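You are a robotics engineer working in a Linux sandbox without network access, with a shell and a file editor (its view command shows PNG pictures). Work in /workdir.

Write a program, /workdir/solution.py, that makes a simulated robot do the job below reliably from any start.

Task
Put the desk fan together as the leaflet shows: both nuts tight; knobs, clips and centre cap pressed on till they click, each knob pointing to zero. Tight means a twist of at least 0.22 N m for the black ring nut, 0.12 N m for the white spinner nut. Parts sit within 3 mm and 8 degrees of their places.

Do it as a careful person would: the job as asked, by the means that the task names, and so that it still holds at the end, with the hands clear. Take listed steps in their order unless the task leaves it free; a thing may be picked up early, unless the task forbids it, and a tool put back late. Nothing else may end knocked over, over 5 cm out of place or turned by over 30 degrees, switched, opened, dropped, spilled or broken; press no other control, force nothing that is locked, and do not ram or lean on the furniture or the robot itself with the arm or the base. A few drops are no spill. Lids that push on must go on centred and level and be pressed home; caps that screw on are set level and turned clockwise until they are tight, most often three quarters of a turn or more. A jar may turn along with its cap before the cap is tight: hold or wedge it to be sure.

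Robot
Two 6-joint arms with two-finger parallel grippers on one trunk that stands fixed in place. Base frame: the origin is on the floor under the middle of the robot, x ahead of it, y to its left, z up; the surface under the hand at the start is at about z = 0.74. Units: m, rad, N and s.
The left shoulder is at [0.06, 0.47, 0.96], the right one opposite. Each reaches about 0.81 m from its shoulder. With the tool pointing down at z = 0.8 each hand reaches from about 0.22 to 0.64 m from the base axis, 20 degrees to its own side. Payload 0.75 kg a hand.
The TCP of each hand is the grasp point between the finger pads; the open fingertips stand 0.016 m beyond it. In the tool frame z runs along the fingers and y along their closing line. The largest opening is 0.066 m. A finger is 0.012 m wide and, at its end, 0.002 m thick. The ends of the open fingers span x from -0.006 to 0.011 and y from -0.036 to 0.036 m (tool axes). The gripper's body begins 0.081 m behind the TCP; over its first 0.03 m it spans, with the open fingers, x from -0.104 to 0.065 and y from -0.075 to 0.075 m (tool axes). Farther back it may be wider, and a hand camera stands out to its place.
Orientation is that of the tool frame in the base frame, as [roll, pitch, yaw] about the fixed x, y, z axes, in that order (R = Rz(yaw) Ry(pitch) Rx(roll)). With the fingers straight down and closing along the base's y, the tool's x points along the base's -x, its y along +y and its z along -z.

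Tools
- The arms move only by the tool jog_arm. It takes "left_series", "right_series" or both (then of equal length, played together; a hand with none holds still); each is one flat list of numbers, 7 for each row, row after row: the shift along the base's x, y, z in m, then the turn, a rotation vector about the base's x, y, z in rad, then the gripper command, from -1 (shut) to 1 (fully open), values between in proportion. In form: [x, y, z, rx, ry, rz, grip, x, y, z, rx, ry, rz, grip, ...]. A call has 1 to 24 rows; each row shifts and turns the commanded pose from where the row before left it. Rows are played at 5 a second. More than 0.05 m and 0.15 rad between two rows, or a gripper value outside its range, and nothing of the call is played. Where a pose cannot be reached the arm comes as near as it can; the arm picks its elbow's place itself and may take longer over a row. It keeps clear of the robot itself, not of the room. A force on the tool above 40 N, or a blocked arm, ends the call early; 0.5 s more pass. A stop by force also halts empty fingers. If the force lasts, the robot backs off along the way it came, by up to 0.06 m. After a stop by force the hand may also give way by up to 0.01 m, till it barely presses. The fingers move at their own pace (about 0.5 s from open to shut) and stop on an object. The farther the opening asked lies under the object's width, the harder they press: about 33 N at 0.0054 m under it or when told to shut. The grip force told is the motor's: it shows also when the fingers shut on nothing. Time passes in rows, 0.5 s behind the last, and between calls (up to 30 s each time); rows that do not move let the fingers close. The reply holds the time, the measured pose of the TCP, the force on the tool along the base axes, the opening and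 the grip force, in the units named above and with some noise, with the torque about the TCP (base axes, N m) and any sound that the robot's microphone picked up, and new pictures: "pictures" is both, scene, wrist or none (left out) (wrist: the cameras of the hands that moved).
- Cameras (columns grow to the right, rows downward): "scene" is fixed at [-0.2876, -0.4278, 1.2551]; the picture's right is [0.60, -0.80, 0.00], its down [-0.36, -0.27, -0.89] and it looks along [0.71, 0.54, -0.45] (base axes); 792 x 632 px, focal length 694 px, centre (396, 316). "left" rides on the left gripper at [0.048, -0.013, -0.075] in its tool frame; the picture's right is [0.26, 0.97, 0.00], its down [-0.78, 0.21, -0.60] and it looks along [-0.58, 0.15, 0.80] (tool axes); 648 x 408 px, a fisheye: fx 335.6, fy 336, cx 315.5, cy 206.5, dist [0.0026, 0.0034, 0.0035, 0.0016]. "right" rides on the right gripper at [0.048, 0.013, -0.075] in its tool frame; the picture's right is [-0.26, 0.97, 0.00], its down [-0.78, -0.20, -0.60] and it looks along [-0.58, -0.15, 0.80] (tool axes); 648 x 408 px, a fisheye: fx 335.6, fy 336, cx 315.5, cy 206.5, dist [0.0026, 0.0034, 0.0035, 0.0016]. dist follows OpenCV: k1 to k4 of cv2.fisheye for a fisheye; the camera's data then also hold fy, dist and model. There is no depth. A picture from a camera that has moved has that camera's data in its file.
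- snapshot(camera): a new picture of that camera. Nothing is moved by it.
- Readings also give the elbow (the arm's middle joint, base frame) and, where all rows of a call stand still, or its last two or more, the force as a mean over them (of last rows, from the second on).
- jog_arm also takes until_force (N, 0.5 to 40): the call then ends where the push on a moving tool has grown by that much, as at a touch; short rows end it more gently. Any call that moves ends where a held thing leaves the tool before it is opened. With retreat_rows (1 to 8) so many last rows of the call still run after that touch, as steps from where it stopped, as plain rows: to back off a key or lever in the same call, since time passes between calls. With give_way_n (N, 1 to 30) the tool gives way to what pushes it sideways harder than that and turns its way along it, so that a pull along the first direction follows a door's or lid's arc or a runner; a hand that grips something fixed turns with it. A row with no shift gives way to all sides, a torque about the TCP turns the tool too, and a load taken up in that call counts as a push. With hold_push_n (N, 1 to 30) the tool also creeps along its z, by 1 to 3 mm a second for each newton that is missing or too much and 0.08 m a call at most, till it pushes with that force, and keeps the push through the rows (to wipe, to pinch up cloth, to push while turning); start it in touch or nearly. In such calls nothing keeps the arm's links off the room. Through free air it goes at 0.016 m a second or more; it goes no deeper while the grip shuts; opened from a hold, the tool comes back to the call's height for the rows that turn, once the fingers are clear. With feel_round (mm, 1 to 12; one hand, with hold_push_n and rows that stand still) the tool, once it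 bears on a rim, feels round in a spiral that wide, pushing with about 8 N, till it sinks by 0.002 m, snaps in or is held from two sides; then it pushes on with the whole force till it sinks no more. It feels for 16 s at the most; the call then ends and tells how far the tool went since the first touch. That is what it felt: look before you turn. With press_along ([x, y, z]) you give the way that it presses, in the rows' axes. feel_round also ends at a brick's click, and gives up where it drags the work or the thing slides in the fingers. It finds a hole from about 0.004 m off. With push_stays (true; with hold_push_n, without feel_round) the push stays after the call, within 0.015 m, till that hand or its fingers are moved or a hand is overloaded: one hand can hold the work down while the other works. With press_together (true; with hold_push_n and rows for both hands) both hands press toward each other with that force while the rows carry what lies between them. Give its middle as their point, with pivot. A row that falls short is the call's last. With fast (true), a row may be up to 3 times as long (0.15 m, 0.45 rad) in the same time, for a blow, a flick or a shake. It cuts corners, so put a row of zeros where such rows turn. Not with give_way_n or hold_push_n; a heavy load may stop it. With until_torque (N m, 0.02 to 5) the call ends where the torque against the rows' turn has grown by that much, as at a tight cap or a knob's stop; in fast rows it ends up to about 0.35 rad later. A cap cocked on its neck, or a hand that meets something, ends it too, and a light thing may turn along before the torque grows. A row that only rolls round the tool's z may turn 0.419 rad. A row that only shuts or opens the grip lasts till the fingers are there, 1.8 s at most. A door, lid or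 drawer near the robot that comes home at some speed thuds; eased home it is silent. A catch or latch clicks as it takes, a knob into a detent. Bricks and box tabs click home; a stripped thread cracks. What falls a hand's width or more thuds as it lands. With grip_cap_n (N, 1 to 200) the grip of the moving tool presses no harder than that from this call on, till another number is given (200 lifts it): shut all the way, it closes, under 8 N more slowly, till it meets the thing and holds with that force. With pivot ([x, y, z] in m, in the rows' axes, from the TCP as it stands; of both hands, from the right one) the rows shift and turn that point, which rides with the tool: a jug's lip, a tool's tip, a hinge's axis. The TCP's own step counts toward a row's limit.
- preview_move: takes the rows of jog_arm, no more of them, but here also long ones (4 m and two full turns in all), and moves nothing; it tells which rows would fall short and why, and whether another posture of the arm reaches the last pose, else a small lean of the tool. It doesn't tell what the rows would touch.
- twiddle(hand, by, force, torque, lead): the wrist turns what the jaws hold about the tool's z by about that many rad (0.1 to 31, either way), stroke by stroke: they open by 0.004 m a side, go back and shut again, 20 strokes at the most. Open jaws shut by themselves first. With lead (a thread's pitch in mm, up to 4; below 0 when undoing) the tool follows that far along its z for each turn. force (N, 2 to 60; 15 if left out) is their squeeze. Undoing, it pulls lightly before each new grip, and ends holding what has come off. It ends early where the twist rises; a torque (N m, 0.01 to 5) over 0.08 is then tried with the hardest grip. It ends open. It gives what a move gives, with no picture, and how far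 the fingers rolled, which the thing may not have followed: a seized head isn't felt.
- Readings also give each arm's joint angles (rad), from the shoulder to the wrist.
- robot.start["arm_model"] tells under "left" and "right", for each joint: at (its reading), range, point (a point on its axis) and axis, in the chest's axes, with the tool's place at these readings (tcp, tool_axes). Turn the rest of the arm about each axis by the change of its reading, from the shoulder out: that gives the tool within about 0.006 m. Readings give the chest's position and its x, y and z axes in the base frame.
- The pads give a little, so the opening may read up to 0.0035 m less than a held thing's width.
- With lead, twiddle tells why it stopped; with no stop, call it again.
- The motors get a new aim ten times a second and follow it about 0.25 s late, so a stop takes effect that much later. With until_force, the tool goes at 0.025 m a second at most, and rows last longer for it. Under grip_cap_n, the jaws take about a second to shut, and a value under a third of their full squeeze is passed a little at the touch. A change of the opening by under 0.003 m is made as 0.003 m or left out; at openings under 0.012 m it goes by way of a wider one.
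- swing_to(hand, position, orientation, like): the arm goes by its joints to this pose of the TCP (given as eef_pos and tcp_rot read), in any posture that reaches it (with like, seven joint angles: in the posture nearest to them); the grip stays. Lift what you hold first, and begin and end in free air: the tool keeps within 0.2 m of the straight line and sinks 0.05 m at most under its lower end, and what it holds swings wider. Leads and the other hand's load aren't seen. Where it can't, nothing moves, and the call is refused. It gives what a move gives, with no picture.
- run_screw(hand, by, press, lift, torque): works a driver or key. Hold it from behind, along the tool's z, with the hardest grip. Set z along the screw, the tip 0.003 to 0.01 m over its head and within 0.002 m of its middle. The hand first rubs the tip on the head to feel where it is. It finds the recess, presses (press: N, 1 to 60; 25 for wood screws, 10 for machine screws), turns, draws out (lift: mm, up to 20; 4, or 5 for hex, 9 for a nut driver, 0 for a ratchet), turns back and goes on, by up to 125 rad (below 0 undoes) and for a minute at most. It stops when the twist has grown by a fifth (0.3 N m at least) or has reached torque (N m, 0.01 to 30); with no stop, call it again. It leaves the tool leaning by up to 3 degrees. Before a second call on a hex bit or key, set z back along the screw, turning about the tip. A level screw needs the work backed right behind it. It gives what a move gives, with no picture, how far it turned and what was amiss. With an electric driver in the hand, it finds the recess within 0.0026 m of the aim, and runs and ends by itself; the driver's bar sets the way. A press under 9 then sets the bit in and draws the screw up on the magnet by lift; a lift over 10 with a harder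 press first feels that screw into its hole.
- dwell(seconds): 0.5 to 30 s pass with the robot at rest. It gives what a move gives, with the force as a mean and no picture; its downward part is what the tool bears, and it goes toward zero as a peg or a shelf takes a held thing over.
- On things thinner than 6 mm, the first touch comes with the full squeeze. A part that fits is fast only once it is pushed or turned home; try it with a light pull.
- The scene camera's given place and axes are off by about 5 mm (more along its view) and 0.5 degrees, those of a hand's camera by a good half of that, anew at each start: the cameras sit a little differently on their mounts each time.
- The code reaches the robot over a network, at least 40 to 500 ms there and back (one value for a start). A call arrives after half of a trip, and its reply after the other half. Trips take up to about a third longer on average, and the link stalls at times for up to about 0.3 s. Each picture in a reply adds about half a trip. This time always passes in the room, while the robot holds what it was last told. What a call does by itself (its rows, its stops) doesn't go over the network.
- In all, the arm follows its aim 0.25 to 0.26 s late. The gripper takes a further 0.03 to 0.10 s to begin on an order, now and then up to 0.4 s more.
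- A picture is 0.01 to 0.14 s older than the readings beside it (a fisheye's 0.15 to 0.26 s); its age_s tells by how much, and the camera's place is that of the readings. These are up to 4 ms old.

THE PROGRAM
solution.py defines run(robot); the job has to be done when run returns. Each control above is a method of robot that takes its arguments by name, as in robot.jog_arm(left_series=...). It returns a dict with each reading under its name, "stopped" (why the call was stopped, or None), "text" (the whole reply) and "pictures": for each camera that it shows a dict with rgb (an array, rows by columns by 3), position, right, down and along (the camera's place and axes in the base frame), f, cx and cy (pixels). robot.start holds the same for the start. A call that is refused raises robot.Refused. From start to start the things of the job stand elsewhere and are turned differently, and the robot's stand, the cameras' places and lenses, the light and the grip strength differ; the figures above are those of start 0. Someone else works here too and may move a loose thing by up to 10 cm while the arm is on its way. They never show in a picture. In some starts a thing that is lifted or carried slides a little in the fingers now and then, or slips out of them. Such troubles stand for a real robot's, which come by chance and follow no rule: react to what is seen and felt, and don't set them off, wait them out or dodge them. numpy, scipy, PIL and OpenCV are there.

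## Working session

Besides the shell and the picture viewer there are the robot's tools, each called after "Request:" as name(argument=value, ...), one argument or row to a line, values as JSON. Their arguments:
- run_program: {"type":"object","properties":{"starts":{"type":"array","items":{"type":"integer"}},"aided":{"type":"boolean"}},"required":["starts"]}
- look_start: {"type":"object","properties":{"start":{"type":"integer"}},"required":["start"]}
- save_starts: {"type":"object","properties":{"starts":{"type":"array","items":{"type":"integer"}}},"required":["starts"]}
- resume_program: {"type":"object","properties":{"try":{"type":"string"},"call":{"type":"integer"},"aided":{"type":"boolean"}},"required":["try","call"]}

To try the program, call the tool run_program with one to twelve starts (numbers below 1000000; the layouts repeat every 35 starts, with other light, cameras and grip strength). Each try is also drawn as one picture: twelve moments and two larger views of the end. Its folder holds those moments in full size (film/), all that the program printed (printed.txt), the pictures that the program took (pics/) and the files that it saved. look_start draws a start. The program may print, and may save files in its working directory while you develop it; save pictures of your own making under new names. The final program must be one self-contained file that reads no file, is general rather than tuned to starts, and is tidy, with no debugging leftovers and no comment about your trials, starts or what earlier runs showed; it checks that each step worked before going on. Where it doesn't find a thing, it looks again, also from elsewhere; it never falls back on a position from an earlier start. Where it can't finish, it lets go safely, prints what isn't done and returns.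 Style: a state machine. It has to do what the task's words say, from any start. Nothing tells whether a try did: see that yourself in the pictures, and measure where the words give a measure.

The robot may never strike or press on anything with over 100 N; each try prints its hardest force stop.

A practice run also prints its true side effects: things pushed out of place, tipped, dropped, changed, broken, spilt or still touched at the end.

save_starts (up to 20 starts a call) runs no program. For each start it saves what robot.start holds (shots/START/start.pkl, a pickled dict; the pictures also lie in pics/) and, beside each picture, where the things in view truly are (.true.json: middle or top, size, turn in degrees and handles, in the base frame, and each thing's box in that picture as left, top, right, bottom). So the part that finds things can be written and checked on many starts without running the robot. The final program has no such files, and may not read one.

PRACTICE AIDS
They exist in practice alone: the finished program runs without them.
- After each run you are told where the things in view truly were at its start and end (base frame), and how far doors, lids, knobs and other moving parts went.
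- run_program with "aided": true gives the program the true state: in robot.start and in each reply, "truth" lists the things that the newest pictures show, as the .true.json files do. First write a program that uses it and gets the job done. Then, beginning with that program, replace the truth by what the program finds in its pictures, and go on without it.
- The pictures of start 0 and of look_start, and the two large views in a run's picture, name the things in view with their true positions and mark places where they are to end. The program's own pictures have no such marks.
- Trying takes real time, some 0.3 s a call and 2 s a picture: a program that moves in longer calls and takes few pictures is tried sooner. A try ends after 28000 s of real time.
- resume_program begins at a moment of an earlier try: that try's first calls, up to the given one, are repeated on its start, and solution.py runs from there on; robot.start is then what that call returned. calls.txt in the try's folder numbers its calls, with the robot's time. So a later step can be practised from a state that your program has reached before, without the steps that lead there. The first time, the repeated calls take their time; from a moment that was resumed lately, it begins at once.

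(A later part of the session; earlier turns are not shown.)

```bash
cd /workdir && cat src/h_room.py
```

```text
from g_finding import *  # BUILD-DROP

# ----------------------------------------------------------------------------------------------
# The fan as it grows, and the choice of grasps and ways that keep clear of everything.
# ----------------------------------------------------------------------------------------------

ORDER = (SPEED_KNOB, TIMER_KNOB, WHITE_GUARD, RING_NUT, SPACER, PROPELLER, SPINNER_NUT, TEAL_GUARD,
         CLIP, CLIP, CLIP, CLIP, CAP)


class Seat:
    """Where a part goes.  Heights of its underside above the stand's, in millimetres: at the top of
    what it must pass, at the mouth of its fit, where it rests unforced, and where it ends."""

    def __init__(self, top, mouth, rest, end, places=((0, 0),)):
        self.top, self.mouth, self.rest, self.end = np.array([top, mouth, rest, end]) * MM
        self.places = [placed(x, y, end) for x, y in places]


SEATS = {
    SPEED_KNOB: Seat(30.5, 30.5, 22.5, 21.5, [(-KNOB_X, KNOB_Y)]),
    TIMER_KNOB: Seat(30.5, 30.5, 22.5, 21.5, [(KNOB_X, KNOB_Y)]),
    WHITE_GUARD: Seat(144, 93.1, 87.8, 87.8),
    RING_NUT: Seat(144, 106.4, 98.7, 93.5),
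    SPACER: Seat(144, 144, 105.5, 105.5),
    PROPELLER: Seat(144, 144, 114, 114),
    SPINNER_NUT: Seat(144, 144, 141.5, 134.5),
    TEAL_GUARD: Seat(149, 136.8, 124.3, 124.3),
    CLIP: Seat(136.8, 136.8, 130.5, 129, [TAB_RADIUS * along(angle * DEG)[:2] for angle in TAB_ANGLES]),
    CAP: Seat(167.8, 167.8, 159.5, 157.5),
}
BLADE_DISC = Solid(62, (4, 16), shows="")
PINS = Body(WHITE_GUARD.body.solids[3::2])
NECK_AND_SHAFT = Body(STAND.body.solids[4:6])


class Fan:
    """The stand and the parts on it, whose poses are given in the stand's frame."""

    def __init__(self, where, parts=()):
        self.pose, self.parts = where, list(parts)

    @property
    def due(self):
        return ORDER[len(self.parts)]

    def has(self, kind):
        return any(part.kind is kind for part in self.parts)

    def free_seats(self, kind):
        return [seat for seat in SEATS[kind].places
                if all(norm(seat[:3, 3] - part.pose[:3, 3]) > 3 * MM for part in self.parts if part.kind is kind)]

    def at_turn_of(self, kind):
        """The fan as it will be when this kind of part is put on."""
        fan = Fan(self.pose, self.parts)
        for earlier in ORDER[len(self.parts):ORDER.index(kind)]:
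            fan.parts.append(Thing(earlier, fan.free_seats(earlier)[0]))
        return fan

    @property
    def body(self):
        """What shows of it from above."""
        shown = {part.kind: part.kind.body for part in self.parts}
        shown[PROPELLER] = Body([PROPELLER.body.solids[0], BLADE_DISC])
        body, hidden = STAND.body, ()
        if self.has(WHITE_GUARD):
            body, hidden = NECK_AND_SHAFT, KNOBS
        if self.has(TEAL_GUARD):
            body, hidden, shown[WHITE_GUARD] = Body([]), (*KNOBS, *NUTS, SPACER, PROPELLER), PINS
        return sum((shown[part.kind].moved(part.pose) for part in self.parts if part.kind not in hidden), body)

    @property
    def pieces(self):
        """The stand and the large parts on it, in the base frame."""
        return [Thing(STAND, self.pose)] + [Thing(part.kind, self.pose @ part.pose) for part in self.parts if not part.kind.small]

    @property
    def skin(self):
        skins = [apply(part.pose, BLADE_DISC.skin(8 * MM)) if part.kind is PROPELLER else part.skin for part in self.parts]
        return apply(self.pose, np.concatenate([STAND.skin, *skins]))

    def goals(self, kind):
        """The poses in which the part may be put on."""
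        step = kind.period if kind in KNOBS + GUARDS else 10
        return np.array([self.pose @ seat @ round_about(yaw) for seat in self.free_seats(kind) for yaw in range(0, 360, step)])


def corners(*spans):
    return np.stack(np.meshgrid(*spans), -1).reshape(-1, 3) * MM


FINGERS = [Hull(finger_points(hull, 1, 0) * MM) for hull in FINGER_HULLS]
HAND_CORNERS = corners((-104, 65), (-75, 75), (-81, -135))
HAND_EDGES = np.r_[corners((-104, 65), (-75, 75), (-81, -111)), corners((-6, 11), (-8, 8), TIP_Z)]
TIP_SIDES = np.sign(HAND_EDGES) * (HAND_EDGES[:, 2:] > 0) * [0, 1, 0]
HAND_POINTS = np.r_[corners(np.linspace(-104, 65, 9), np.linspace(-75, 75, 7), (-81, -108, -135)),
                    corners((-25, 0, 25), np.linspace(-45, 45, 5), (0, -30, -55))]
HAND = [Hull(HAND_CORNERS), Hull(corners((-50, 50), (-50, 50), (-135, -250)))]
TRUNK = np.array([0.195, 0.835])  # the x of its front and the z of its top
FIRST_TWIST, LAST_TWIST = -2.6, 2.5
LEANS = np.array([0, 10, 20, 30, 40, 48, -10, -20, -30]) * DEG
VANTAGES = ((0, -1.5, 0), (0, -0.9, 0.1), (0, -0.5, 0.45), (0, 0, 0.2), (0.06, 0, 0.55), (0, 0.5, 0.45), (0, 0.9, 0.1), (0, 1.5, 0))
FOOT = STAND.body.solids[0].skin(6 * MM)


def clearance(tool, gap, points):
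    """The room that the hand has among these points, over the board and before the robot's trunk,
    beyond what its big parts need."""
    local = apply(inverse(tool), points)
    beside = local.copy()
    beside[:, 1] = np.abs(local[:, 1]) - gap / 2
    edges = apply(tool, HAND_EDGES + TIP_SIDES * gap / 2)
    return min(FINGERS[0].distance(beside), FINGERS[1].distance(beside) - 2 * MM,
               *(hull.distance(local) - 5 * MM for hull in HAND), apply(tool, HAND_CORNERS)[:, 2].min() - BOARD_Z - 10 * MM,
               (edges[:, ::2] - TRUNK).max(1).min())


def crowding(room, least):
    """The cost of having so little room."""
    return math.inf if room < least else max(0.0, 1 - (room - least) / (5 * MM)) ** 2


def strain(arm, tools):
    """The cost of the arm's postures for these poses of the tool."""
    joints = arm.joints_for(tools)
    slack = arm.slack(joints)
    cost = 2 * np.maximum(0.3 - slack, 0) + 0.1 * joints[..., 3] ** 2 + 0.01 * joints[..., 5] ** 2
    return np.where(slack > 0.02, cost, np.inf)


def as_held(kind, held):
    """A part's pose in the tool's frame once the pads have centred it and set it square."""
    if kind is WHITE_GUARD:
        return held
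    axis = held[:3, 2]
    rotation = turn_between(axis, unit(axis * [1, 0, 1])) @ held[:3, :3]
    return pose(apply(held, UP * kind.hold_z) * [1, 0, 1] - rotation[:, 2] * kind.hold_z, rotation)


def tip_heights(tools, gaps, board):
    """How high the lowest corner of the fingertips stands over the ground at these openings."""
    tips = corners((TIP_X - 4.8, TIP_X + 4.8), np.outer([-1, 1], gaps).ravel() / 2 / MM, TIP_Z)
    ends = tips @ np.swapaxes(tools[..., :3, :3], -1, -2) + tools[..., None, :3, 3]
    return (ends[..., 2] - board.ground(ends)).min(-1), ends[..., 2].min(-1)


def grasps(thing, board, leans):
    """Poses of the tool that pinch the part with the closing line level, and their costs."""
    kind, axis, tipped = thing.kind, thing.pose[:3, 2], tilt_of(thing.pose) > 50 * DEG
    if kind is WHITE_GUARD:
        rims = [thing.pose @ round_about(side + aside) for side in range(0, 360, 90) for aside in (-15, 0, 15)]
        spots = [(apply(rim, (74.2 * MM, 0, kind.hold_z)), heading(rim[:3, 1] * sense), 0.4 * (number % 3 != 1))
                 for number, rim in enumerate(rims) for sense in (1, -1)]
    else:
        centre = thing.middle if tipped else apply(thing.pose, UP * kind.hold_z)
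        spots = [(centre, (0 if thing.upright else heading(axis)) + yaw * DEG, 0.0) for yaw in range(0, 360, 10)]
    pad = pose((0 if kind in NUTS else -TIP_X * MM, 0, kind.hold_z - kind.tips_z - TIP_Z * MM))
    centres, yaws, costs = (np.repeat(column, len(leans), 0) for column in zip(*spots))
    leans = np.tile(leans, len(spots))
    tools = np.tile(np.eye(4), (len(leans), 1, 1))
    tools[:, :3, :3], tools[:, :3, 3] = hand_turn(yaws, leans), centres
    tools = tools @ pad
    heights, lowest = tip_heights(tools, [kind.width, kind.opening + 4 * MM], board)
    lifts = np.maximum(1.5 * MM - heights, 0)
    tools[:, 2, 3] += lifts
    skews = np.abs(tools[:, :3, 1] @ axis)
    usable = (skews < (0.1 if tipped else 0.35)) & (lowest + lifts < thing.skin[:, 2].max() - 2.5 * MM)
    return tools[usable], (costs + np.maximum(0.8 * leans, -1.3 * leans) + 2 * skews + lifts / (8 * MM))[usable]


def looking_at(arm, point, distance, yaw, lean):
    """The pose of the tool at which the hand's camera has the point in clear view."""
    rotation = hand_turn(yaw, lean)
    return pose(point - rotation @ (unit((-0.35, 0.14 * arm.side, 0.92)) * distance + arm.mount[:3, 3]), rotation)


class Plan:
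    """Which arm takes a part with which pose of the tool, and where part and tool end: down on the
    board, or on the fan.  In that case the seat is the goal in the stand's frame."""

    def __init__(self, thing, arm, grasp, goal, end, cost):
        self.thing, self.arm, self.grasp, self.goal, self.end = thing, arm, grasp, goal, end
        self.cost, self.onward, self.seat = cost, math.inf, None

    @property
    def mounts(self):
        return self.seat is not None


def trouble(things):
    """The cost of moving these parts aside."""
    return sum(1 if thing.kind.small else 4 for thing in things)


def cheapest(plans):
    return min(filter(None, plans), key=lambda plan: plan.cost, default=None)


class Room:
    """What is known of the table: the board, the fan and the loose parts."""

    def __init__(self, arms, board, fan, things):
        self.arms, self.board, self.fan, self.things = arms, board, fan, things
        self.near, self.shunned = None, []
        front = max([BOARD_HALF[0] + 0.035] + [board.local(thing.middle)[0] + 0.03 for thing in things])
        across, up = np.meshgrid(np.arange(-0.36, 0.37, 0.012), np.arange(0.0, 0.27, 0.012))
        self.leaflet = apply(board.pose, np.stack([front + 0.5 * up, across, up + TABLE_Z - BOARD_Z], -1).reshape(-1, 3))

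    def obstacles(self, without=None, near=None):
        skins = [thing.skin for thing in self.things if thing is not without]
        if without is None or without.kind is not STAND:
            skins.append(self.fan.skin)
        points = np.concatenate([self.leaflet, *skins])
        return points if near is None else points[norm(points[:, :2] - near[:2], axis=1) < 0.28]

    def blockers(self, thing):
        """The large things that may hide some of this one."""
        return [(other.kind.cover, other.pose) for other in self.things + self.fan.pieces
                if not other.kind.small and other.kind is not thing.kind and norm(other.middle - thing.middle) < 0.2]

    def without(self, *things):
        room = copy.copy(self)
        room.things = [thing for thing in self.things if thing not in things]
        return room

    def at_turn_of(self, kind, stand):
        """The room as it will be when such a part is put on, with the stand at that pose."""
        room = self.without(*(thing for thing in self.things if ORDER.index(thing.kind) < ORDER.index(kind)))
        room.fan, room.near = self.fan.at_turn_of(kind), None
        room.fan.pose = stand
        return room

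    def pick_cost(self, thing, tool, around):
        kind, own = thing.kind, thing.skin
        cost = crowding(min(clearance(raised(tool, h), kind.opening, around) for h in (0, kind.hover)), 2.5 * MM)
        if kind is PROPELLER:
            blades = own[norm(kind.skin[:, :2], axis=1) > 16 * MM]
            return cost + 0.5 * crowding(min(clearance(tool, gap, blades) for gap in (kind.width, kind.opening)), 0.5 * MM)
        return cost + (math.inf if clearance(tool, kind.opening, own) < 0.5 * MM else 0)

    def reach_costs(self, arm, thing, tools):
        """The costs of the arm's postures at these grasps, of departing from the plan in hand, and of
        doing again what has gone wrong."""
        def like(plan, within):
            return (arm is plan.arm) & (norm(tools - plan.grasp, axis=(1, 2)) < within)

        costs = strain(arm, tools) + strain(arm, raised(tools, thing.kind.hover))
        costs += sum(0.5 * like(plan, 0.5) for plan in self.shunned if plan.thing.kind is thing.kind)
        return costs + 0.4 * ~like(self.near, 0.15) if self.near else costs

    def picks(self, thing):
        """The poses of the tool with which an arm could take the part."""
        tools, around = grasps(thing, self.board, LEANS)[0], self.obstacles(thing, thing.middle)
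        reached = np.min([self.reach_costs(arm, thing, tools) for arm in self.arms], 0) < math.inf
        return (tool for tool in tools[reached] if self.pick_cost(thing, tool, around) < math.inf)

    def can_pick(self, thing):
        return next(self.picks(thing), None) is not None

    def goal_costs(self, arm, kind, ends, goals, mounts):
        """The costs of these poses of the tool at the goals, as far as posture and sight go."""
        seat = SEATS[kind]
        rise = seat.top - seat.end + 12 * MM if mounts else 30 * MM
        costs = strain(arm, ends) + strain(arm, raised(ends, rise))
        if not mounts:
            sunk = np.maximum(-tip_heights(ends, [kind.release], self.board)[0], 0)
            return costs + np.where(sunk < 3 * MM, sunk / (3 * MM), np.inf), rise
        joints = arm.joints_for(ends)
        costs += np.where(joints[..., 2] > 0.6, 6 * np.maximum(0.9 - joints[..., 2], 0), np.inf)
        if kind in NUTS:
            costs += np.abs(joints[..., 5] - FIRST_TWIST)
        elif kind in (*KNOBS, CLIP):
            inward = self.fan.pose[:2, 3] - goals[:, :2, 3]
            facing = -(ends[..., :2, 0] * inward).sum(-1) / norm(inward, axis=-1) / norm(ends[..., :2, 0], axis=-1)
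            costs += 0.3 * (1 - facing) + np.where(facing > -0.3, 0, 0.8 if kind is CLIP else np.inf)
        return costs, rise

    def best_plan(self, thing, goals, mounts, holder=None, places=None):
        """The cheapest way to take the part to one of the goals.  The holder is an arm that has it already.
        `places` keeps the costs of crowding at the goals for further searches in the same room."""
        kind, best = thing.kind, None
        around, there = self.obstacles(thing, thing.middle), self.obstacles(thing, goals[0, :3, 3])
        leans = LEANS[:1] if mounts and kind in NUTS else LEANS
        tools, own_costs = (holder.tool[None], np.zeros(1)) if holder else grasps(thing, self.board, leans)
        if not len(tools):
            return None
        helds = [inverse(tool) @ thing.pose for tool in tools]
        ends = goals[None] @ np.array([inverse(held if holder else as_held(kind, held)) for held in helds])[:, None]
        picks, places = {}, {} if places is None else places
        for arm in [holder] if holder else self.arms:
            at_goals, rise = self.goal_costs(arm, kind, ends, goals, mounts)
            costs = (own_costs + (0 if holder else self.reach_costs(arm, thing, tools)))[:, None] + at_goals
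            for i, j in zip(*np.unravel_index(np.argsort(costs, axis=None), costs.shape)):
                if costs[i, j] >= (best.cost if best else math.inf):
                    break
                key = np.round(ends[i, j] * 1000).astype(int).tobytes()
                if key not in places and picks.get(i, 0) < math.inf:
                    room = min(clearance(raised(ends[i, j], h), kind.release, there) for h in (0, rise / 2, rise))
                    places[key] = crowding(room, (-1 if holder else 1) * MM if mounts else 4 * MM)
                if i not in picks and places[key] < math.inf:
                    picks[i] = 0 if holder else self.pick_cost(thing, tools[i], around)
                cost = costs[i, j] + picks.get(i, 0) + places.get(key, 0)
                if cost < (best.cost if best else math.inf):
                    best = Plan(thing, arm, tools[i], goals[j], ends[i, j], cost)
        return best

    def mounting(self, thing, holder=None, seat=None, places=None):
        """A plan that takes the part straight onto the fan, to this seat or to any that is free.
        A nut has to sit on the wrist's axis."""
        if holder and thing.kind in NUTS:
            held = inverse(holder.tool) @ thing.pose
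            fit = norm(held[:2, 3]) < 3 * MM and angle_between(held[:3, 2], -UP) < 7 * DEG
        else:
            fit = holder or tilt_of(thing.pose) < (5 if thing.kind in NUTS else 15) * DEG
        goals = self.fan.goals(thing.kind) if seat is None else (self.fan.pose @ seat)[None]
        plan = self.best_plan(thing, goals, True, holder, places) if fit else None
        if plan:
            plan.seat = inverse(self.fan.pose) @ plan.goal
        return plan

    def free_spots(self, thing, way, spare):
        """Places on or just before the board with room for the part and the hand, the handiest first.
        They lie off the stand's way and the spare points."""
        radius = thing.kind.radius
        spots = MAP[::12, ::12].reshape(-1, 2)
        steady = thing.kind.small and tilt_of(thing.pose) < 50 * DEG
        before = steady & (np.abs(self.board.local(spots)[:, 0] + BOARD_HALF[0] + radius + 24 * MM) < 12 * MM)
        spots = spots[before | (self.board.inset(spots) > min(radius, 30 * MM) + 18 * MM)]
        spots = spots[norm(spots - way[-1][:2, 3], axis=1) > 0.125 + radius]
        taken = np.concatenate([self.obstacles(thing)[::3], *(apply(where, FOOT[::3]) for where in way), *spare])[:, :2]
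        room = np.array([norm(taken - spot, axis=1).min() for spot in spots]) - radius
        reach = np.min([norm(spots - arm.shoulder[:2], axis=1) for arm in self.arms], 0)
        costs = norm(spots - thing.middle[:2], axis=1) + np.abs(reach - 0.45) + 5 * np.maximum(0.07 - room, 0)
        return [spots[k] for k in np.argsort(costs + (self.board.inset(spots) < 0)) if room[k] > 20 * MM]

    def ferrying(self, thing, spare=(), holder=None):
        """A plan that sets the part down where it can be taken onto the fan, or else between the arms.
        One that is tipped is turned as far toward upright as the wrist allows, and topples the rest."""
        if not holder and not self.can_pick(thing):
            return None
        kind, tilt = thing.kind, tilt_of(thing.pose)
        way = [self.fan.pose] + [where for leg in self.stand_legs() for where in leg]
        later = self.at_turn_of(kind, way[-1]).without(thing)
        nearest = min((arm.shoulder - thing.middle for arm in self.arms), key=norm)
        aligned = rot_z(-heading(thing.pose[:3, 2] if tilt < 150 * DEG else nearest)) @ thing.pose[:3, :3]
        spots, yaws, places = self.free_spots(thing, way, spare), range(0, 360, 30), {}
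        if not spots and not kind.small and not holder:
            return self.making_room(thing, way, spare)

        def plan_to(spot, rotation, yaws):
            goals = np.array([lying(kind, spot, rot_z(yaw * DEG) @ rotation, self.board.ground(spot)) for yaw in yaws])
            return self.best_plan(thing, goals, False, holder)

        for swing in dict.fromkeys(np.clip((tilt, tilt - 25 * DEG, 0), 0, 65 * DEG)):
            rotation, plans = rot_y(-swing) @ aligned, []
            upright = yaw_of(rotation) if kind.period else 0.0
            for spot in spots[:120:3] + spots[120::2]:
                plan = plan_to(spot, rotation, yaws)
                if plan is None:
                    continue
                costs = {yaw: then.cost for yaw in (yaws if kind in KNOBS else [0])
                         if (then := later.mounting(Thing(kind, level_at(*spot, yaw * DEG + upright)), places=places))}
                handy = [yaw for yaw in costs if costs[yaw] < min(costs.values()) + 0.4]
                if handy and (onward := plan_to(spot, rotation, handy) if kind in KNOBS else plan):
                    plan, onward.onward = onward, min(costs.values())
                if plan.onward < 2.2:
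                    return plan
                plans.append(plan)
                if kind in KNOBS and len(plans) > 8:
                    break
            plans = [plan for plan in plans if holder or not thing.upright or norm(plan.goal[:2, 3] - thing.middle[:2]) > 30 * MM]
            if plans:
                return min(plans, key=lambda plan: plan.cost + min(2 * plan.onward, 20)
                           + 10 * max(norm(plan.goal[:3, 3] - arm.shoulder) for arm in self.arms))
        return None

    def making_room(self, thing, way, spare):
        """A plan that takes a small part off a place where this large one could then lie."""
        small = [other for other in self.things if other.kind.small]
        options = [(spot, [other for other in small if norm(other.skin[:, :2] - spot, axis=1).min() < thing.kind.radius + 22 * MM])
                   for spot in self.without(*small).free_spots(thing, way, spare)]
        spot, crowd = min(options, key=lambda option: len(option[1]), default=(None, []))
        return next(filter(None, (self.ferrying(other, (*spare, thing.kind.skin + [*spot, 0])) for other in crowd)), None)

    def freeing(self, thing):
        """A plan that takes away a neighbour which keeps the hand from this part."""
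        if self.can_pick(thing):
            return None
        others = [other for other in self.things if other is not thing and norm(other.middle - thing.middle) < 0.3]
        options = [(tool, [other for other in others if self.pick_cost(thing, tool, other.skin) == math.inf])
                   for tool in self.without(*others).picks(thing)]
        options.sort(key=lambda option: trouble(option[1]))
        for tool, hindering in options[:6]:
            hand = apply(tool, HAND_POINTS)
            spare = hand[hand[:, 2] < BOARD_Z + 55 * MM], thing.skin
            if plan := next(filter(None, (self.ferrying(other, spare) for other in hindering)), None):
                return plan
        return None

    def stand_legs(self):
        """How the stand is slid and then turned to where both arms can work on it, with its knobs
        toward the robot: for each leg, the poses along it."""
        def reach(spot):
            return min(norm(spot - arm.shoulder[:2]) for arm in self.arms)

        def facing(spot):
            def farthest_clip(turned):
                return max(reach(apply(level_at(*spot, turned), seat[:3, 3])[:2]) for seat in SEATS[CLIP].places)

            best = min(np.arange(-110, -69, 5) * DEG, key=farthest_clip)
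            good = abs(wrap(yaw + 90 * DEG)) < 30 * DEG and farthest_clip(yaw) < max(farthest_clip(best) + 9 * MM, 0.555)
            return yaw if good else best

        if self.fan.has(WHITE_GUARD):
            return []
        here, yaw = self.fan.pose[:2, 3], yaw_of(self.fan.pose)
        x = 0.355 + np.clip(0.07 - self.board.inset((0.355, 0)), 0, 0.055)
        if -0.022 < here[0] - x < 0.012 and abs(here[1]) < 0.045 and reach(here) < 0.572:
            routes = [[here]]
        else:
            spots = sorted(((x, y) for y in (0, -0.015, 0.015, -0.035, 0.035)), key=lambda spot: reach(spot) > 0.562)[:3]
            routes = [[*corner, spot] for spot in spots if reach(spot) < 0.568
                      for corner in ([], [(spot[0], here[1])], [(here[0], spot[1])])]
        ways = []
        for route in routes:
            stops = [level_at(*spot, yaw) for spot in (here, *route)] + [level_at(*route[-1], facing(route[-1]))]
            steps = [norm(difference(b, a) / [1, 1, 1, 10, 10, 10]) for a, b in zip(stops, stops[1:])]
            ways.append([straight(a, b, math.ceil(step / 0.022)) for a, b, step in zip(stops, stops[1:], steps) if step > 8 * MM])
        return min(ways, key=lambda legs: trouble(self.in_the_way(legs)) + 0.8 * len(legs))

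    def in_the_way(self, legs):
        """The parts that the stand's foot would meet along these legs."""
        def meets(thing, where):
            return (np.abs(apply(inverse(where), thing.skin)[:, :2] / MM - (0, -22)) < (72, 82)).all(1).any()

        return [thing for thing in self.things if any(meets(thing, where) for leg in legs for where in leg)]

    def shoving(self, leg):
        """A plan that moves the stand along the leg, held by its motor."""
        stand, plans = Thing(STAND, level_at(*self.fan.pose[:2, 3], yaw_of(self.fan.pose))), []
        around = self.obstacles(stand)
        tools, own_costs = grasps(stand, self.board, LEANS[:6])
        paths = np.array([stand.pose, *leg])[None] @ inverse(stand.pose) @ tools[:, None]
        for arm in self.arms:
            jumps = np.abs(np.diff(arm.joints_for(paths), axis=1)).max((1, 2))
            costs = (own_costs + self.reach_costs(arm, stand, tools) + strain(arm, paths).max(1)
                     + strain(arm, raised(paths[:, -1], STAND.hover)) + np.where(jumps < 0.8, 0, np.inf))
            for i in np.argsort(costs)[:min(40, np.isfinite(costs).sum())]:
                cost = costs[i] + self.pick_cost(stand, tools[i], around)
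                plans.append(Plan(stand, arm, tools[i], leg, paths[i, -1], cost))
        return cheapest(plan for plan in plans if plan.cost < math.inf)

    def next_plan(self):
        """What to move next: the stand to its place, a part out of the way, or the next part onto the fan."""
        legs = self.stand_legs()
        for thing in self.in_the_way(legs):
            if plan := self.ferrying(thing) or self.freeing(thing):
                return plan
        if legs:
            return self.shoving(legs[0])
        kind = self.fan.due
        for thing in self.things if kind is WHITE_GUARD else ():
            if not self.at_turn_of(thing.kind, self.fan.pose).can_pick(thing) and (plan := self.ferrying(thing)):
                return plan
        things = [thing for thing in self.things if thing.kind is kind]
        direct = cheapest(map(self.mounting, things))
        if direct and direct.cost < 2.5:
            return direct
        ferry = cheapest(map(self.ferrying, [direct.thing] if direct else things))
        if direct:
            return ferry if ferry and ferry.onward < direct.cost - 1 else direct
        return ferry or next(filter(None, map(self.freeing, things)), None)

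    def vantages(self, arm, point, distance):
        """Poses of the tool in free air from which the arm sees the point."""
        points, ahead = self.obstacles(), heading(point - arm.shoulder)
        tools = [looking_at(arm, point, distance + farther, ahead + aside, lean) for farther, aside, lean in VANTAGES]
        return [tool for tool in tools if arm.slack(arm.joints_for(tool)) > 0 and clearance(tool, FULL_GAP, points) > 14 * MM]

    def route(self, arm, target, load=None, held=None):
        """Joint angles that take the tool to the target at the lowest height that is clear."""
        def aloft(tool, height):
            tool = raised(tool, max(0.0, height - tool[2, 3]))
            for _ in range(60):
                if arm.joints_for(tool)[2] > JOINT_RANGE[0, 2]:
                    break
                tool = pose(3 * MM * unit((arm.shoulder - tool[:3, 3]) * [1, 1, 0])) @ tool
            return tool

        def clear(tool):
            carried = load and (load.kind.hull.distance(apply(inverse(tool @ held), points)) < 15 * MM
                                or apply(tool @ held, load.kind.skin)[:, 2].min() < BOARD_Z + 15 * MM)
            return not carried and tool[2, 3] > BOARD_Z + 35 * MM and clearance(tool, max(arm.opening, arm.gap), points) > 12 * MM

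        here, points = arm.tool, self.obstacles(load)
        for height in (0.0, 0.83, 0.87, 0.91, 0.95, 0.98, 1.01):
            first, last = aloft(here, height), aloft(target, height)
            start, end = arm.joints_for(first), arm.joints_for(last)
            count = 2 + int(norm(first[:3, 3] - last[:3, 3]) / 0.015 + np.abs(end - start).max() / 0.15)
            if all(map(clear, arm.tool_at(np.linspace(start, end, count)))):
                break
        return arm.line(here, first) + [start, end, end] + arm.line(last, target)
```

```bash
cd /workdir && cat src/f_arm.py src/e_parts.py
```

```text
from e_parts import *  # BUILD-DROP

# ----------------------------------------------------------------------------------------------
# One arm: its linkage, what its readings miss, and moves that allow for the joints' friction.
# Joints: waist, shoulder, elbow, forearm roll, wrist pitch, wrist twist.
# ----------------------------------------------------------------------------------------------

UPPER_ARM, ELBOW_STEP, FOREARM, HAND_LENGTH = 0.3, 0.05955, 0.3, 0.2
ELBOW_REACH, ELBOW_LEAD = math.hypot(UPPER_ARM, ELBOW_STEP), math.atan2(ELBOW_STEP, UPPER_ARM)
JOINT_RANGE = np.array([(-2.6, -1.2, ELBOW_LEAD + 0.29, -2.0, 0.22, -2.95), (2.6, 1.2, 2.75, 2.0, 2.1, 2.95)])
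DOWN = np.diag([-1.0, 1.0, -1.0])
WRIST_DROOP = 0.007
USUAL_ERRORS = np.r_[np.zeros(8), 4 * MM]
JOINT_STIFFNESS = np.array([57.0, 240.0, 220.0, 30.0, 37.0, 10.0])
SHOULDER, TWIST = np.eye(6)[[1, 5]]
WRIST_SHAKE = np.outer([0.014, -0.010, 0.006, -0.003, 0], [0, 0, 0, 1, 1, 1])


class Setback(Exception):
    """A step did not go as planned."""


class Lost(Setback):
    """What is known of the table no longer fits what is seen."""


def turns_about(axis, angles):
    first, second = (axis + 1) % 3, (axis + 2) % 3
    result = np.zeros(np.shape(angles) + (3, 3))
    result[..., axis, axis] = 1
    result[..., first, first] = result[..., second, second] = np.cos(angles)
    result[..., second, first], result[..., first, second] = np.sin(angles), -np.sin(angles)
    return result


def linkage(shoulder, joints):
    """The tool's poses and the elbow's places for joint angles."""
    q = np.moveaxis(np.asarray(joints, float), -1, 0)
    upper = turns_about(2, q[0]) @ turns_about(1, q[1])
    lower = upper @ turns_about(1, q[2])
    elbow = shoulder + upper @ np.array([ELBOW_STEP, 0, UPPER_ARM])
    tool = np.zeros(q[0].shape + (4, 4))
    tool[..., :3, :3] = lower @ turns_about(2, q[3]) @ turns_about(1, q[4]) @ turns_about(2, q[5])
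    tool[..., :3, 3] = elbow + lower[..., 2] * FOREARM + tool[..., :3, 2] * HAND_LENGTH
    tool[..., 3, 3] = 1
    return tool, elbow


def joint_angles(shoulder, tool):
    """The joint angles for the tool's poses; the elbow comes out straight beyond the reach."""
    x, y, z = np.moveaxis(tool[..., :3, 3] - tool[..., :3, 2] * HAND_LENGTH - shoulder, -1, 0)
    square = x ** 2 + y ** 2 + z ** 2
    bend = np.arccos(np.clip((square - ELBOW_REACH ** 2 - FOREARM ** 2) / (2 * ELBOW_REACH * FOREARM), -1, 1))
    waist = np.arctan2(y, x)
    slope = np.arctan2(np.hypot(x, y), z) - np.arctan2(FOREARM * np.sin(bend), ELBOW_REACH + FOREARM * np.cos(bend))
    wrist = np.swapaxes(turns_about(2, waist) @ turns_about(1, slope + bend), -1, -2) @ tool[..., :3, :3]
    return np.stack([waist, slope - ELBOW_LEAD, bend + ELBOW_LEAD, np.arctan2(wrist[..., 1, 2], wrist[..., 0, 2]),
                     np.arccos(np.clip(wrist[..., 2, 2], -1, 1)), np.arctan2(wrist[..., 2, 1], -wrist[..., 2, 0])], -1)


def wrist_droop(joints):
    """How far the hand's weight turns the wrist beyond its readings."""
    slope, roll, pitch = joints[..., 1] + joints[..., 2], joints[..., 3], joints[..., 4]
    droop = np.zeros(np.shape(joints))
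    droop[..., 3] = -np.sin(slope) * np.sin(pitch) * np.sin(roll)
    droop[..., 4] = np.sin(slope) * np.cos(pitch) * np.cos(roll) + np.cos(slope) * np.sin(pitch)
    return droop * WRIST_DROOP


def friction_lag(joints):
    """How far each joint's command stands from it after a move toward lesser and greater angles."""
    forearm = FOREARM * math.sin(joints[1] + joints[2])
    reach = ELBOW_REACH * math.sin(joints[1] + ELBOW_LEAD) + forearm
    sag = np.array([0, -39 * reach, -34 * forearm, 0, 0, 0])
    band = np.array([2, max(35 * reach - 2.5, 4), 7, 3, 3.2, 2.4])
    return (sag - band) * 1e-3, (sag + band) * 1e-3


def hand_turn(yaw, lean):
    """Fingers down, the camera looking toward the yaw, and the tips swung that way by the lean."""
    return turns_about(2, yaw) @ turns_about(1, -np.asarray(lean)) @ DOWN


def straight(first, last, count):
    step = difference(last, first)
    return np.array([nudged(first, step * (k + 1) / count) for k in range(count)])


class Link:
    """The robot, with its latest readings and a count of the clicks that it has heard."""

    def __init__(self, robot):
        self.robot, self.latest = robot, robot.start
        self.clicks = 0

    def call(self, control, **arguments):
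        try:
            reply = getattr(self.robot, control)(**arguments)
        except self.robot.Refused as refusal:
            raise Setback(f"{control} was refused: {refusal}")
        if "left_eef_pos" in reply:
            self.latest = reply
        self.clicks += sum(line.startswith("heard") and ("snap" in line or "click" in line) for line in reply["text"].splitlines())
        return reply


class Arm:
    def __init__(self, link, name):
        self.link, self.name = link, name
        self.side = 1 if name == "left" else -1
        start = link.robot.start
        self.shoulder = np.array(start["arm_model"][name]["point"][1]) + np.round(start["chest position"], 3)
        self.errors = USUAL_ERRORS
        self.mount = inverse(self.read_pose()) @ View(start["pictures"][name]).pose
        self.aim = joint_angles(self.shoulder, pose(self.reading("eef_pos") + 7 * MM * UP, DOWN))
        self.opening = FULL_GAP

    def reading(self, name):
        return np.array(self.link.latest[f"{self.name}_{name}"], float)

    def read_pose(self):
        return pose(self.reading("eef_pos"), Rotation.from_euler("xyz", self.reading("tcp_rot")).as_matrix())

    @property
    def joints(self):
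        return joint_angles(self.shoulder, self.read_pose())

    @property
    def neutral(self):
        """The command with which the hand stays where it is and presses on nothing."""
        return self.joints + np.mean(friction_lag(self.joints), 0)

    @property
    def gap(self):
        return float(self.reading("finger_gap"))

    @property
    def grip_command(self):
        return float(np.clip(2 * self.opening / FULL_GAP - 1, -1, 1))

    @property
    def tool(self):
        return self.tool_at(self.joints)

    def tool_at(self, joints, errors=None):
        """Where the tool truly is at these readings."""
        errors = self.errors if errors is None else errors
        return linkage(self.shoulder + errors[6:], joints + errors[:6] + wrist_droop(joints))[0]

    def joints_for(self, tool):
        joints = joint_angles(self.shoulder + self.errors[6:], tool)
        joints = joints - self.errors[:6] - wrist_droop(joints)
        joints[..., 5] = wrap(joints[..., 5])
        return joints

    def slack(self, joints):
        """How far the joints are from their nearest limit."""
        return np.minimum(joints - JOINT_RANGE[0], JOINT_RANGE[1] - joints).min(-1)

    def rows_to(self, aims, pace):
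        """Rows that take the command through these joint angles, at most `pace` metres each."""
        rows, here = [], self.aim
        for aim in aims:
            for count in range(1, 200):
                tools = linkage(self.shoulder, np.linspace(here, aim, count + 1))[0]
                steps = np.array([difference(b, a) for a, b in zip(tools, tools[1:])])
                if norm(steps[:, :3], axis=1).max() <= pace and norm(steps[:, 3:], axis=1).max() <= 0.145:
                    break
            rows += [[*map(float, step), self.grip_command] for step in steps]
            here = aim
        return rows

    def send(self, rows, aim, look=False, **options):
        """Play rows that take the command to the aim.  A stop that was not asked for is a setback."""
        batches = np.array_split(rows, math.ceil(len(rows) / 24))
        for number, batch in enumerate(batches, 1):
            pictures = {"pictures": "wrist"} if look and number == len(batches) else {}
            reply = self.link.call("jog_arm", **{f"{self.name}_series": np.ravel(batch).tolist()}, **pictures, **options)
            if reply["stopped"] or "out of reach" in reply["text"]:
                aim = None
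            if reply["stopped"]:
                break
        self.aim = self.neutral if aim is None else aim
        if reply["stopped"] and not {"until_torque", "feel_round"} & set(options):
            raise Setback(reply["stopped"])
        return reply

    def play(self, aims, pace=0.04, rest=0, **options):
        """Send the command through joint angles, then rest for so many rows.  The elbow is kept bent."""
        aims = np.array(aims)
        aims[:, 2] = np.maximum(aims[:, 2], JOINT_RANGE[0, 2] - 0.05)
        return self.send(self.rows_to(list(aims) + [aims[-1]] * rest, pace), aims[-1], **options)

    def lead(self, path):
        """Commands that bring the joints along a path although friction holds each one back, and
        the way that each joint goes last."""
        aims, here, ahead, ways = [], self.joints, self.aim - self.joints, np.zeros(6)
        for joints in path:
            moving = np.abs(joints - here) > 1.2e-3
            ways = np.where(moving, np.sign(joints - here), ways)
            if not aims:
                aims.append(here + np.choose(ways.astype(int) + 1, np.insert(friction_lag(here), 1, ahead, 0)))
            here = np.where(moving, joints, here)
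            aims.append(here + np.choose(ways.astype(int) + 1, np.insert(friction_lag(here), 1, ahead, 0)))
        return aims, ways

    def follow(self, path, free=True, **options):
        """Go along a path of joint angles.  Where the hand comes to rest in free air, that tells
        where its command truly stands."""
        aims, ways = self.lead(path)
        reply = self.play(aims, **options)
        if free and options.get("rest"):
            low, high = friction_lag(self.joints)
            ahead = self.aim - self.joints
            self.aim += 0.5 * (np.choose(ways.astype(int) + 1, [low, np.clip(ahead, low, high), high]) - ahead)
        return reply

    def line(self, first, last):
        """Joint angles along a straight move of the tool."""
        step = difference(last, first)
        count = math.ceil(max(norm(step[:3]) / 0.03, norm(step[3:]) / 0.13, 1))
        return list(self.joints_for(straight(first, last, count)))

    def move(self, target, **options):
        return self.follow(self.line(self.tool, target), **options)

    def rates(self, joints, held):
        """How a frame that rides with the tool moves with each joint."""
        here = self.tool_at(joints) @ held
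        return np.array([difference(tool @ held, here) for tool in self.tool_at(joints + 1e-6 * np.eye(6))]).T / 1e-6

    def settle(self, target, held=np.eye(4), tolerance=0.5 * MM, height=1.2 * MM, lever=0.02):
        """Bring a frame that rides with the tool onto the target.  The wrist does the fine part, with
        a dying shake that works off its friction and leaves that of the big joints undisturbed."""
        for attempt in range(9):
            miss = difference(target, self.tool @ held)
            far = norm(miss[:2]) > 3.5 * MM or abs(miss[2]) > height * (1 + attempt / 4) or norm(miss[3:]) > 1.5 * DEG
            if far and attempt < 6:
                self.move(target @ inverse(held), rest=1, pace=0.012)
            elif tolerance < math.hypot(*miss[:2], miss[5] * lever) < 10 * MM:
                step = np.linalg.solve(self.rates(self.joints, held)[[0, 1, 5], 3:], miss[[0, 1, 5]])
                self.play(self.neutral + np.r_[0, 0, 0, step] + WRIST_SHAKE, rest=1)
            else:
                break

    def drag(self, target):
        """Go on to the target against a load: the command moves by as much as the hand is short."""
        return self.play([self.aim + self.joints_for(target) - self.joints], pace=0.004, rest=1)

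    def relax(self, **options):
        """Take the command back to where the hand is, so that it presses on nothing."""
        return self.play([self.neutral], pace=0.01, **options)

    def bear(self, held, force, rest=2):
        """Push straight down with the held frame, with this force beyond the shoulder's friction."""
        joints = self.joints
        load = self.rates(joints, held)[2] * -force / JOINT_STIFFNESS
        return self.play([np.where(SHOULDER, joints + friction_lag(joints)[1], self.neutral) + load], pace=0.005, rest=rest)

    def feel(self, held, push=4, width=3):
        """Feel round for the hole.  The command creeps meanwhile; the load tells where to."""
        reply = self.play([self.aim], rest=1, hold_push_n=push, feel_round=width, press_along=[0, 0, -1])
        if not reply["stopped"]:
            load = self.rates(self.joints, held)[:3].T @ -self.reading("contact_force") / JOINT_STIFFNESS
            self.aim = self.neutral + load
        return reply

    def roll(self, angle, pace=0.4, rest=1, **options):
        """Turn the last joint alone, by at most `pace` radians a row."""
        count = math.ceil(abs(angle) / pace)
        step = linkage(self.shoulder, self.aim)[0][:3, 2] * angle / max(count, 1)
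        rows = [[0, 0, 0, *step, self.grip_command]] * count + [[0] * 6 + [self.grip_command]] * rest
        return self.send(rows, self.aim + TWIST * angle, **options)

    def grip(self, opening, rest=2, **options):
        """Move the fingers.  Their jolt loosens the joints, so the command is put where the hand is."""
        self.opening = opening
        return self.play([self.neutral], rest=rest, **options)

    def view(self, reply):
        view = View(reply["pictures"][self.name])
        view.arm, view.joints, view.gap = self, self.joints, self.gap
        return self.locate(view)

    def locate(self, view):
        view.pose = self.tool_at(view.joints) @ self.mount
        mask_fingers(view, self.mount, view.gap)
        return view

    def look(self):
        return self.view(self.link.call("snapshot", camera=self.name))
from d_fingers import *  # BUILD-DROP

# ----------------------------------------------------------------------------------------------
# The parts of the fan.  Each has its origin in the middle of its underside and z along its axis;
# the stand's origin is under the motor's axis, with the knobs toward -y.
# ----------------------------------------------------------------------------------------------

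TAB_RADIUS = 84.3
TAB_ANGLES = (45, 135, 225, 315)
KNOB_X, KNOB_Y = 32.0, -66.0


def stand_body():
    solids = [Solid((62.1, 72.1, 22.5), (0, 20.8), shows="tc", at=placed(0, -22), pitch=4),
              Solid((62, 72, 22.4), (1, 18), ANY, "b", placed(0, -22), pitch=8),
              Solid(26.9, (45.9, 87.8)),
              Solid((12.6, 12.6, 0.3), (87.8, 93.1), ANY, "tc"),
              Solid(9.9, (93.1, 106.4), ANY, "tc"),
              Solid(2.8, (106.4, 144), ANY, "ts")]
    for side in (-1, 1):
        solids += [Solid(2.85, (22, 30.5), ANY, "s", placed(side * KNOB_X, KNOB_Y), pitch=1.5),
                   Solid((3.2, 9.9, 0.5), (22, 71.3), ANY, "tcs", placed(side * 31.3, 0), pitch=4),
                   Solid(7.55, (34.6, 39.1), TEAL, "tbs", placed(0, 0, 62.5, rot_y(side * 90 * DEG)))]
        for vent in (rot_z(angle * DEG) for angle in range(0, 360, 20)):
            solids.append(Wire(vent @ (27, side * 1.2, 54), vent @ (27, side * 1.2, 72), vent @ (0, side, 0), DARK, 4))
    return Body(solids)


def white_guard_body():
    solids = [Solid(76.6, (26, 36.3), shows="tcbsh", hole=71.9, pitch=4),
              Solid(27.2, (0, 5.2), shows="tch", hole=(13.2, 13.2, 0.2))]
    for tab in map(round_about, TAB_ANGLES):
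        solids += [Solid((9.4, 7, 2), (32, 36.5), shows="t", at=tab @ placed(82.3)),
                   Solid(2.4, (36.5, 48.9), ANY, "ts", tab @ placed(TAB_RADIUS))]
    return Body(solids)


def teal_guard_body():
    solids = [Solid(76.5, (0, 6), TEAL, "bs", hole=72.5, pitch=4),
              Solid(21.7, (30, 33.2), TEAL, "t"),
              Solid(9.8, (33.2, 43.5), ANY, "tc")]
    for tab in map(round_about, TAB_ANGLES):
        solids += [Solid((9.4, 6.9, 2), (0, 4.7), TEAL, "tb", tab @ placed(82.3)),
                   Solid(3.8, (0, 4.7), ANY, "hc", tab @ placed(TAB_RADIUS), hole=2.8, solid=False)]
    return Body(solids)


def propeller_body():
    blade = np.array([(16.1, -13.6, 3.5), (25.9, -25.4, 2.8), (35.8, -33.4, 2.8), (44.2, -33.5, 3.8),
                      (52.9, -28.6, 5.2), (62.0, -11.5, 8.3), (62.8, 6.1, 10.9), (56.7, 22.2, 13.5),
                      (49.1, 30.4, 14.9), (41.0, 32.5, 16.0), (30.9, 28.3, 16.6), (17.2, 13.9, 15.8)])
    solids = [Solid(15.1, (0, 20), ANY, "tch", hole=3.0, pitch=1.5)]
    for angle in (0, 120, 240):
        corners = blade @ rot_z(angle * DEG).T
        solids += [Wire(a, b, np.cross(b - a, UP), WARM, 4) for a, b in zip(corners, corners[1:])]
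    return Body(solids)


def knob_body(look):
    return Body([Solid(13.1, (0, 13.7), look, "tbs", pitch=1.5),
                 Solid((1.2, 5.1, 0.1), (15.9, 16), LIGHT, "t", placed(0, 5.9), pitch=0.8, solid=False)])


def lid_body(radius, height, *marks):
    return Body([Solid(radius, (0, height), ANY, "t", pitch=1.5),
                 Solid(radius, (0, height - 1), ANY, "bs", pitch=1.5), *marks])


def blades():
    """Plates that stand in for the faces of the propeller's blades."""
    return [Solid((24, 34, 22), (-1, 1), shows="", at=round_about(angle) @ placed(39.5, 0, 9.7, turn_between(UP, unit((0, -0.19, 1)))))
            for angle in (0, 120, 240)]


def hoops(*rings):
    """Thin rings, as (radius, height) pairs, that stand in for a guard's wires."""
    return [Solid(radius, (z - 1, z), hole=radius - 1) for radius, z in rings]


class Kind:
    """A sort of part.  Sizes are given in millimetres.
    tint: the mixes of log colours in which it stands out from what lies round it
    period: the turn in degrees after which it looks the same, 0 if it is round
    hold: the width between the pads, the height of their middle, and of the fingertips
    bulk: solids that take up room and hide what is behind them, but whose edges are not looked for"""

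    def __init__(self, name, body, radius, height, tint, hold, period=0, bulk=()):
        self.name, self.body, self.tint, self.period = name, body, np.atleast_2d(np.asarray(tint, np.float32)), period
        self.radius, self.height = radius * MM, height * MM
        self.small = radius < 30
        self.width, self.hold_z, self.tips_z = np.array(hold) * MM
        solids = [solid for solid in body.solids if solid.solid] + list(bulk)
        self.skin = np.concatenate([solid.skin(5 * MM) for solid in solids]
                                   + [solid.rows[0] for solid in body.solids if isinstance(solid, Wire)])
        self.hull, self.cover = Hull(self.skin), Body(solids)
        self.opening = min(self.width + 14 * MM, FULL_GAP)
        self.release = min(self.width + 10 * MM, FULL_GAP)
        self.hover = max(35 * MM, self.height - self.tips_z + 15 * MM)


BLACK, WHITE, BRIGHT = (-0.4, -0.4, -0.4), (0, 0.6, 2.4), 3 * np.eye(3, dtype=np.float32)
STAND = Kind("stand", stand_body(), 104, 144, BRIGHT, (53.8, 82, 73), 360)
SPEED_KNOB = Kind("speed knob", knob_body(DARK), 13.1, 16, BLACK, (26.2, 10, 5), 360)
TIMER_KNOB = Kind("timer knob", knob_body(WARM), 13.1, 16, (1, -1, 0), (26.2, 10, 5), 360)
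WHITE_GUARD = Kind("white guard", white_guard_body(), 92, 49, BRIGHT, (4.2, 33, 29.8), 90,
                   hoops((50, 5), (62, 10), (71, 20)))
RING_NUT = Kind("ring nut", Body([Solid(20.1, (0, 9.8), DARK, "tbsh", hole=11.1, pitch=1.5)]),
                20.1, 10, BLACK, (39.5, 5.5, 2))
SPACER = Kind("spacer", Body([Solid(8.05, (0, 8.3), WARM, "tcbsh", hole=3.0, pitch=1)]),
              8.05, 8.3, (-0.3, 1.5, -1.2), (16.1, 5, 2.2))
PROPELLER = Kind("propeller", propeller_body(), 63, 20, [(1, -1, 0), (0.5, 0, -0.5)], (30.2, 17.5, 14.5), 120, blades())
SPINNER_NUT = Kind("spinner nut", lid_body(12.1, 13.5), 12.1, 14.5, WHITE, (24.2, 8, 4))
TEAL_GUARD = Kind("teal guard", teal_guard_body(), 92, 44, (-2, 1, 1), (19.6, 39, 35.3), 90,
                  hoops((76, 14), (70, 22), (60, 28), (45, 32), (33, 33)))
CLIP = Kind("clip", Body([Solid(6.35, (0, 11.4), DARK, "tbs", pitch=1)]), 6.35, 12.6, BLACK, (12.7, 8.5, 4.5))
CAP = Kind("centre cap", lid_body(19.1, 12.7, Solid(13.95, (13.9, 14), DARK, "t", pitch=2, solid=False),
                                  Solid(12.15, (13.9, 14), LIGHT, "t", pitch=2, solid=False)),
           19.1, 14, WHITE, (38.2, 8, 4))
KNOBS, NUTS, GUARDS = (SPEED_KNOB, TIMER_KNOB), (RING_NUT, SPINNER_NUT), (WHITE_GUARD, TEAL_GUARD)


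class Thing:
    """One part and where it lies."""

    def __init__(self, kind, where):
        self.kind, self.pose, self.views = kind, where, []

    @property
    def middle(self):
        return apply(self.pose, UP * self.kind.height / 2)

    @property
    def upright(self):
        return tilt_of(self.pose) < 7 * DEG

    @property
    def skin(self):
        return apply(self.pose, self.kind.skin)

    def covers(self, place):
        """Whether the place lies within its outline or right at it, seen from above."""
        if self.kind is STAND:
            return bool(np.all(np.abs(apply(inverse(self.pose), [*place[:2], 0])[:2] / MM - (0, -22)) < (62, 72)))
        radius = {PROPELLER: 20 * MM, WHITE_GUARD: 70 * MM, TEAL_GUARD: 76 * MM}.get(self.kind, self.kind.radius + 4 * MM)
        return norm(self.middle[:2] - place[:2]) < radius
```

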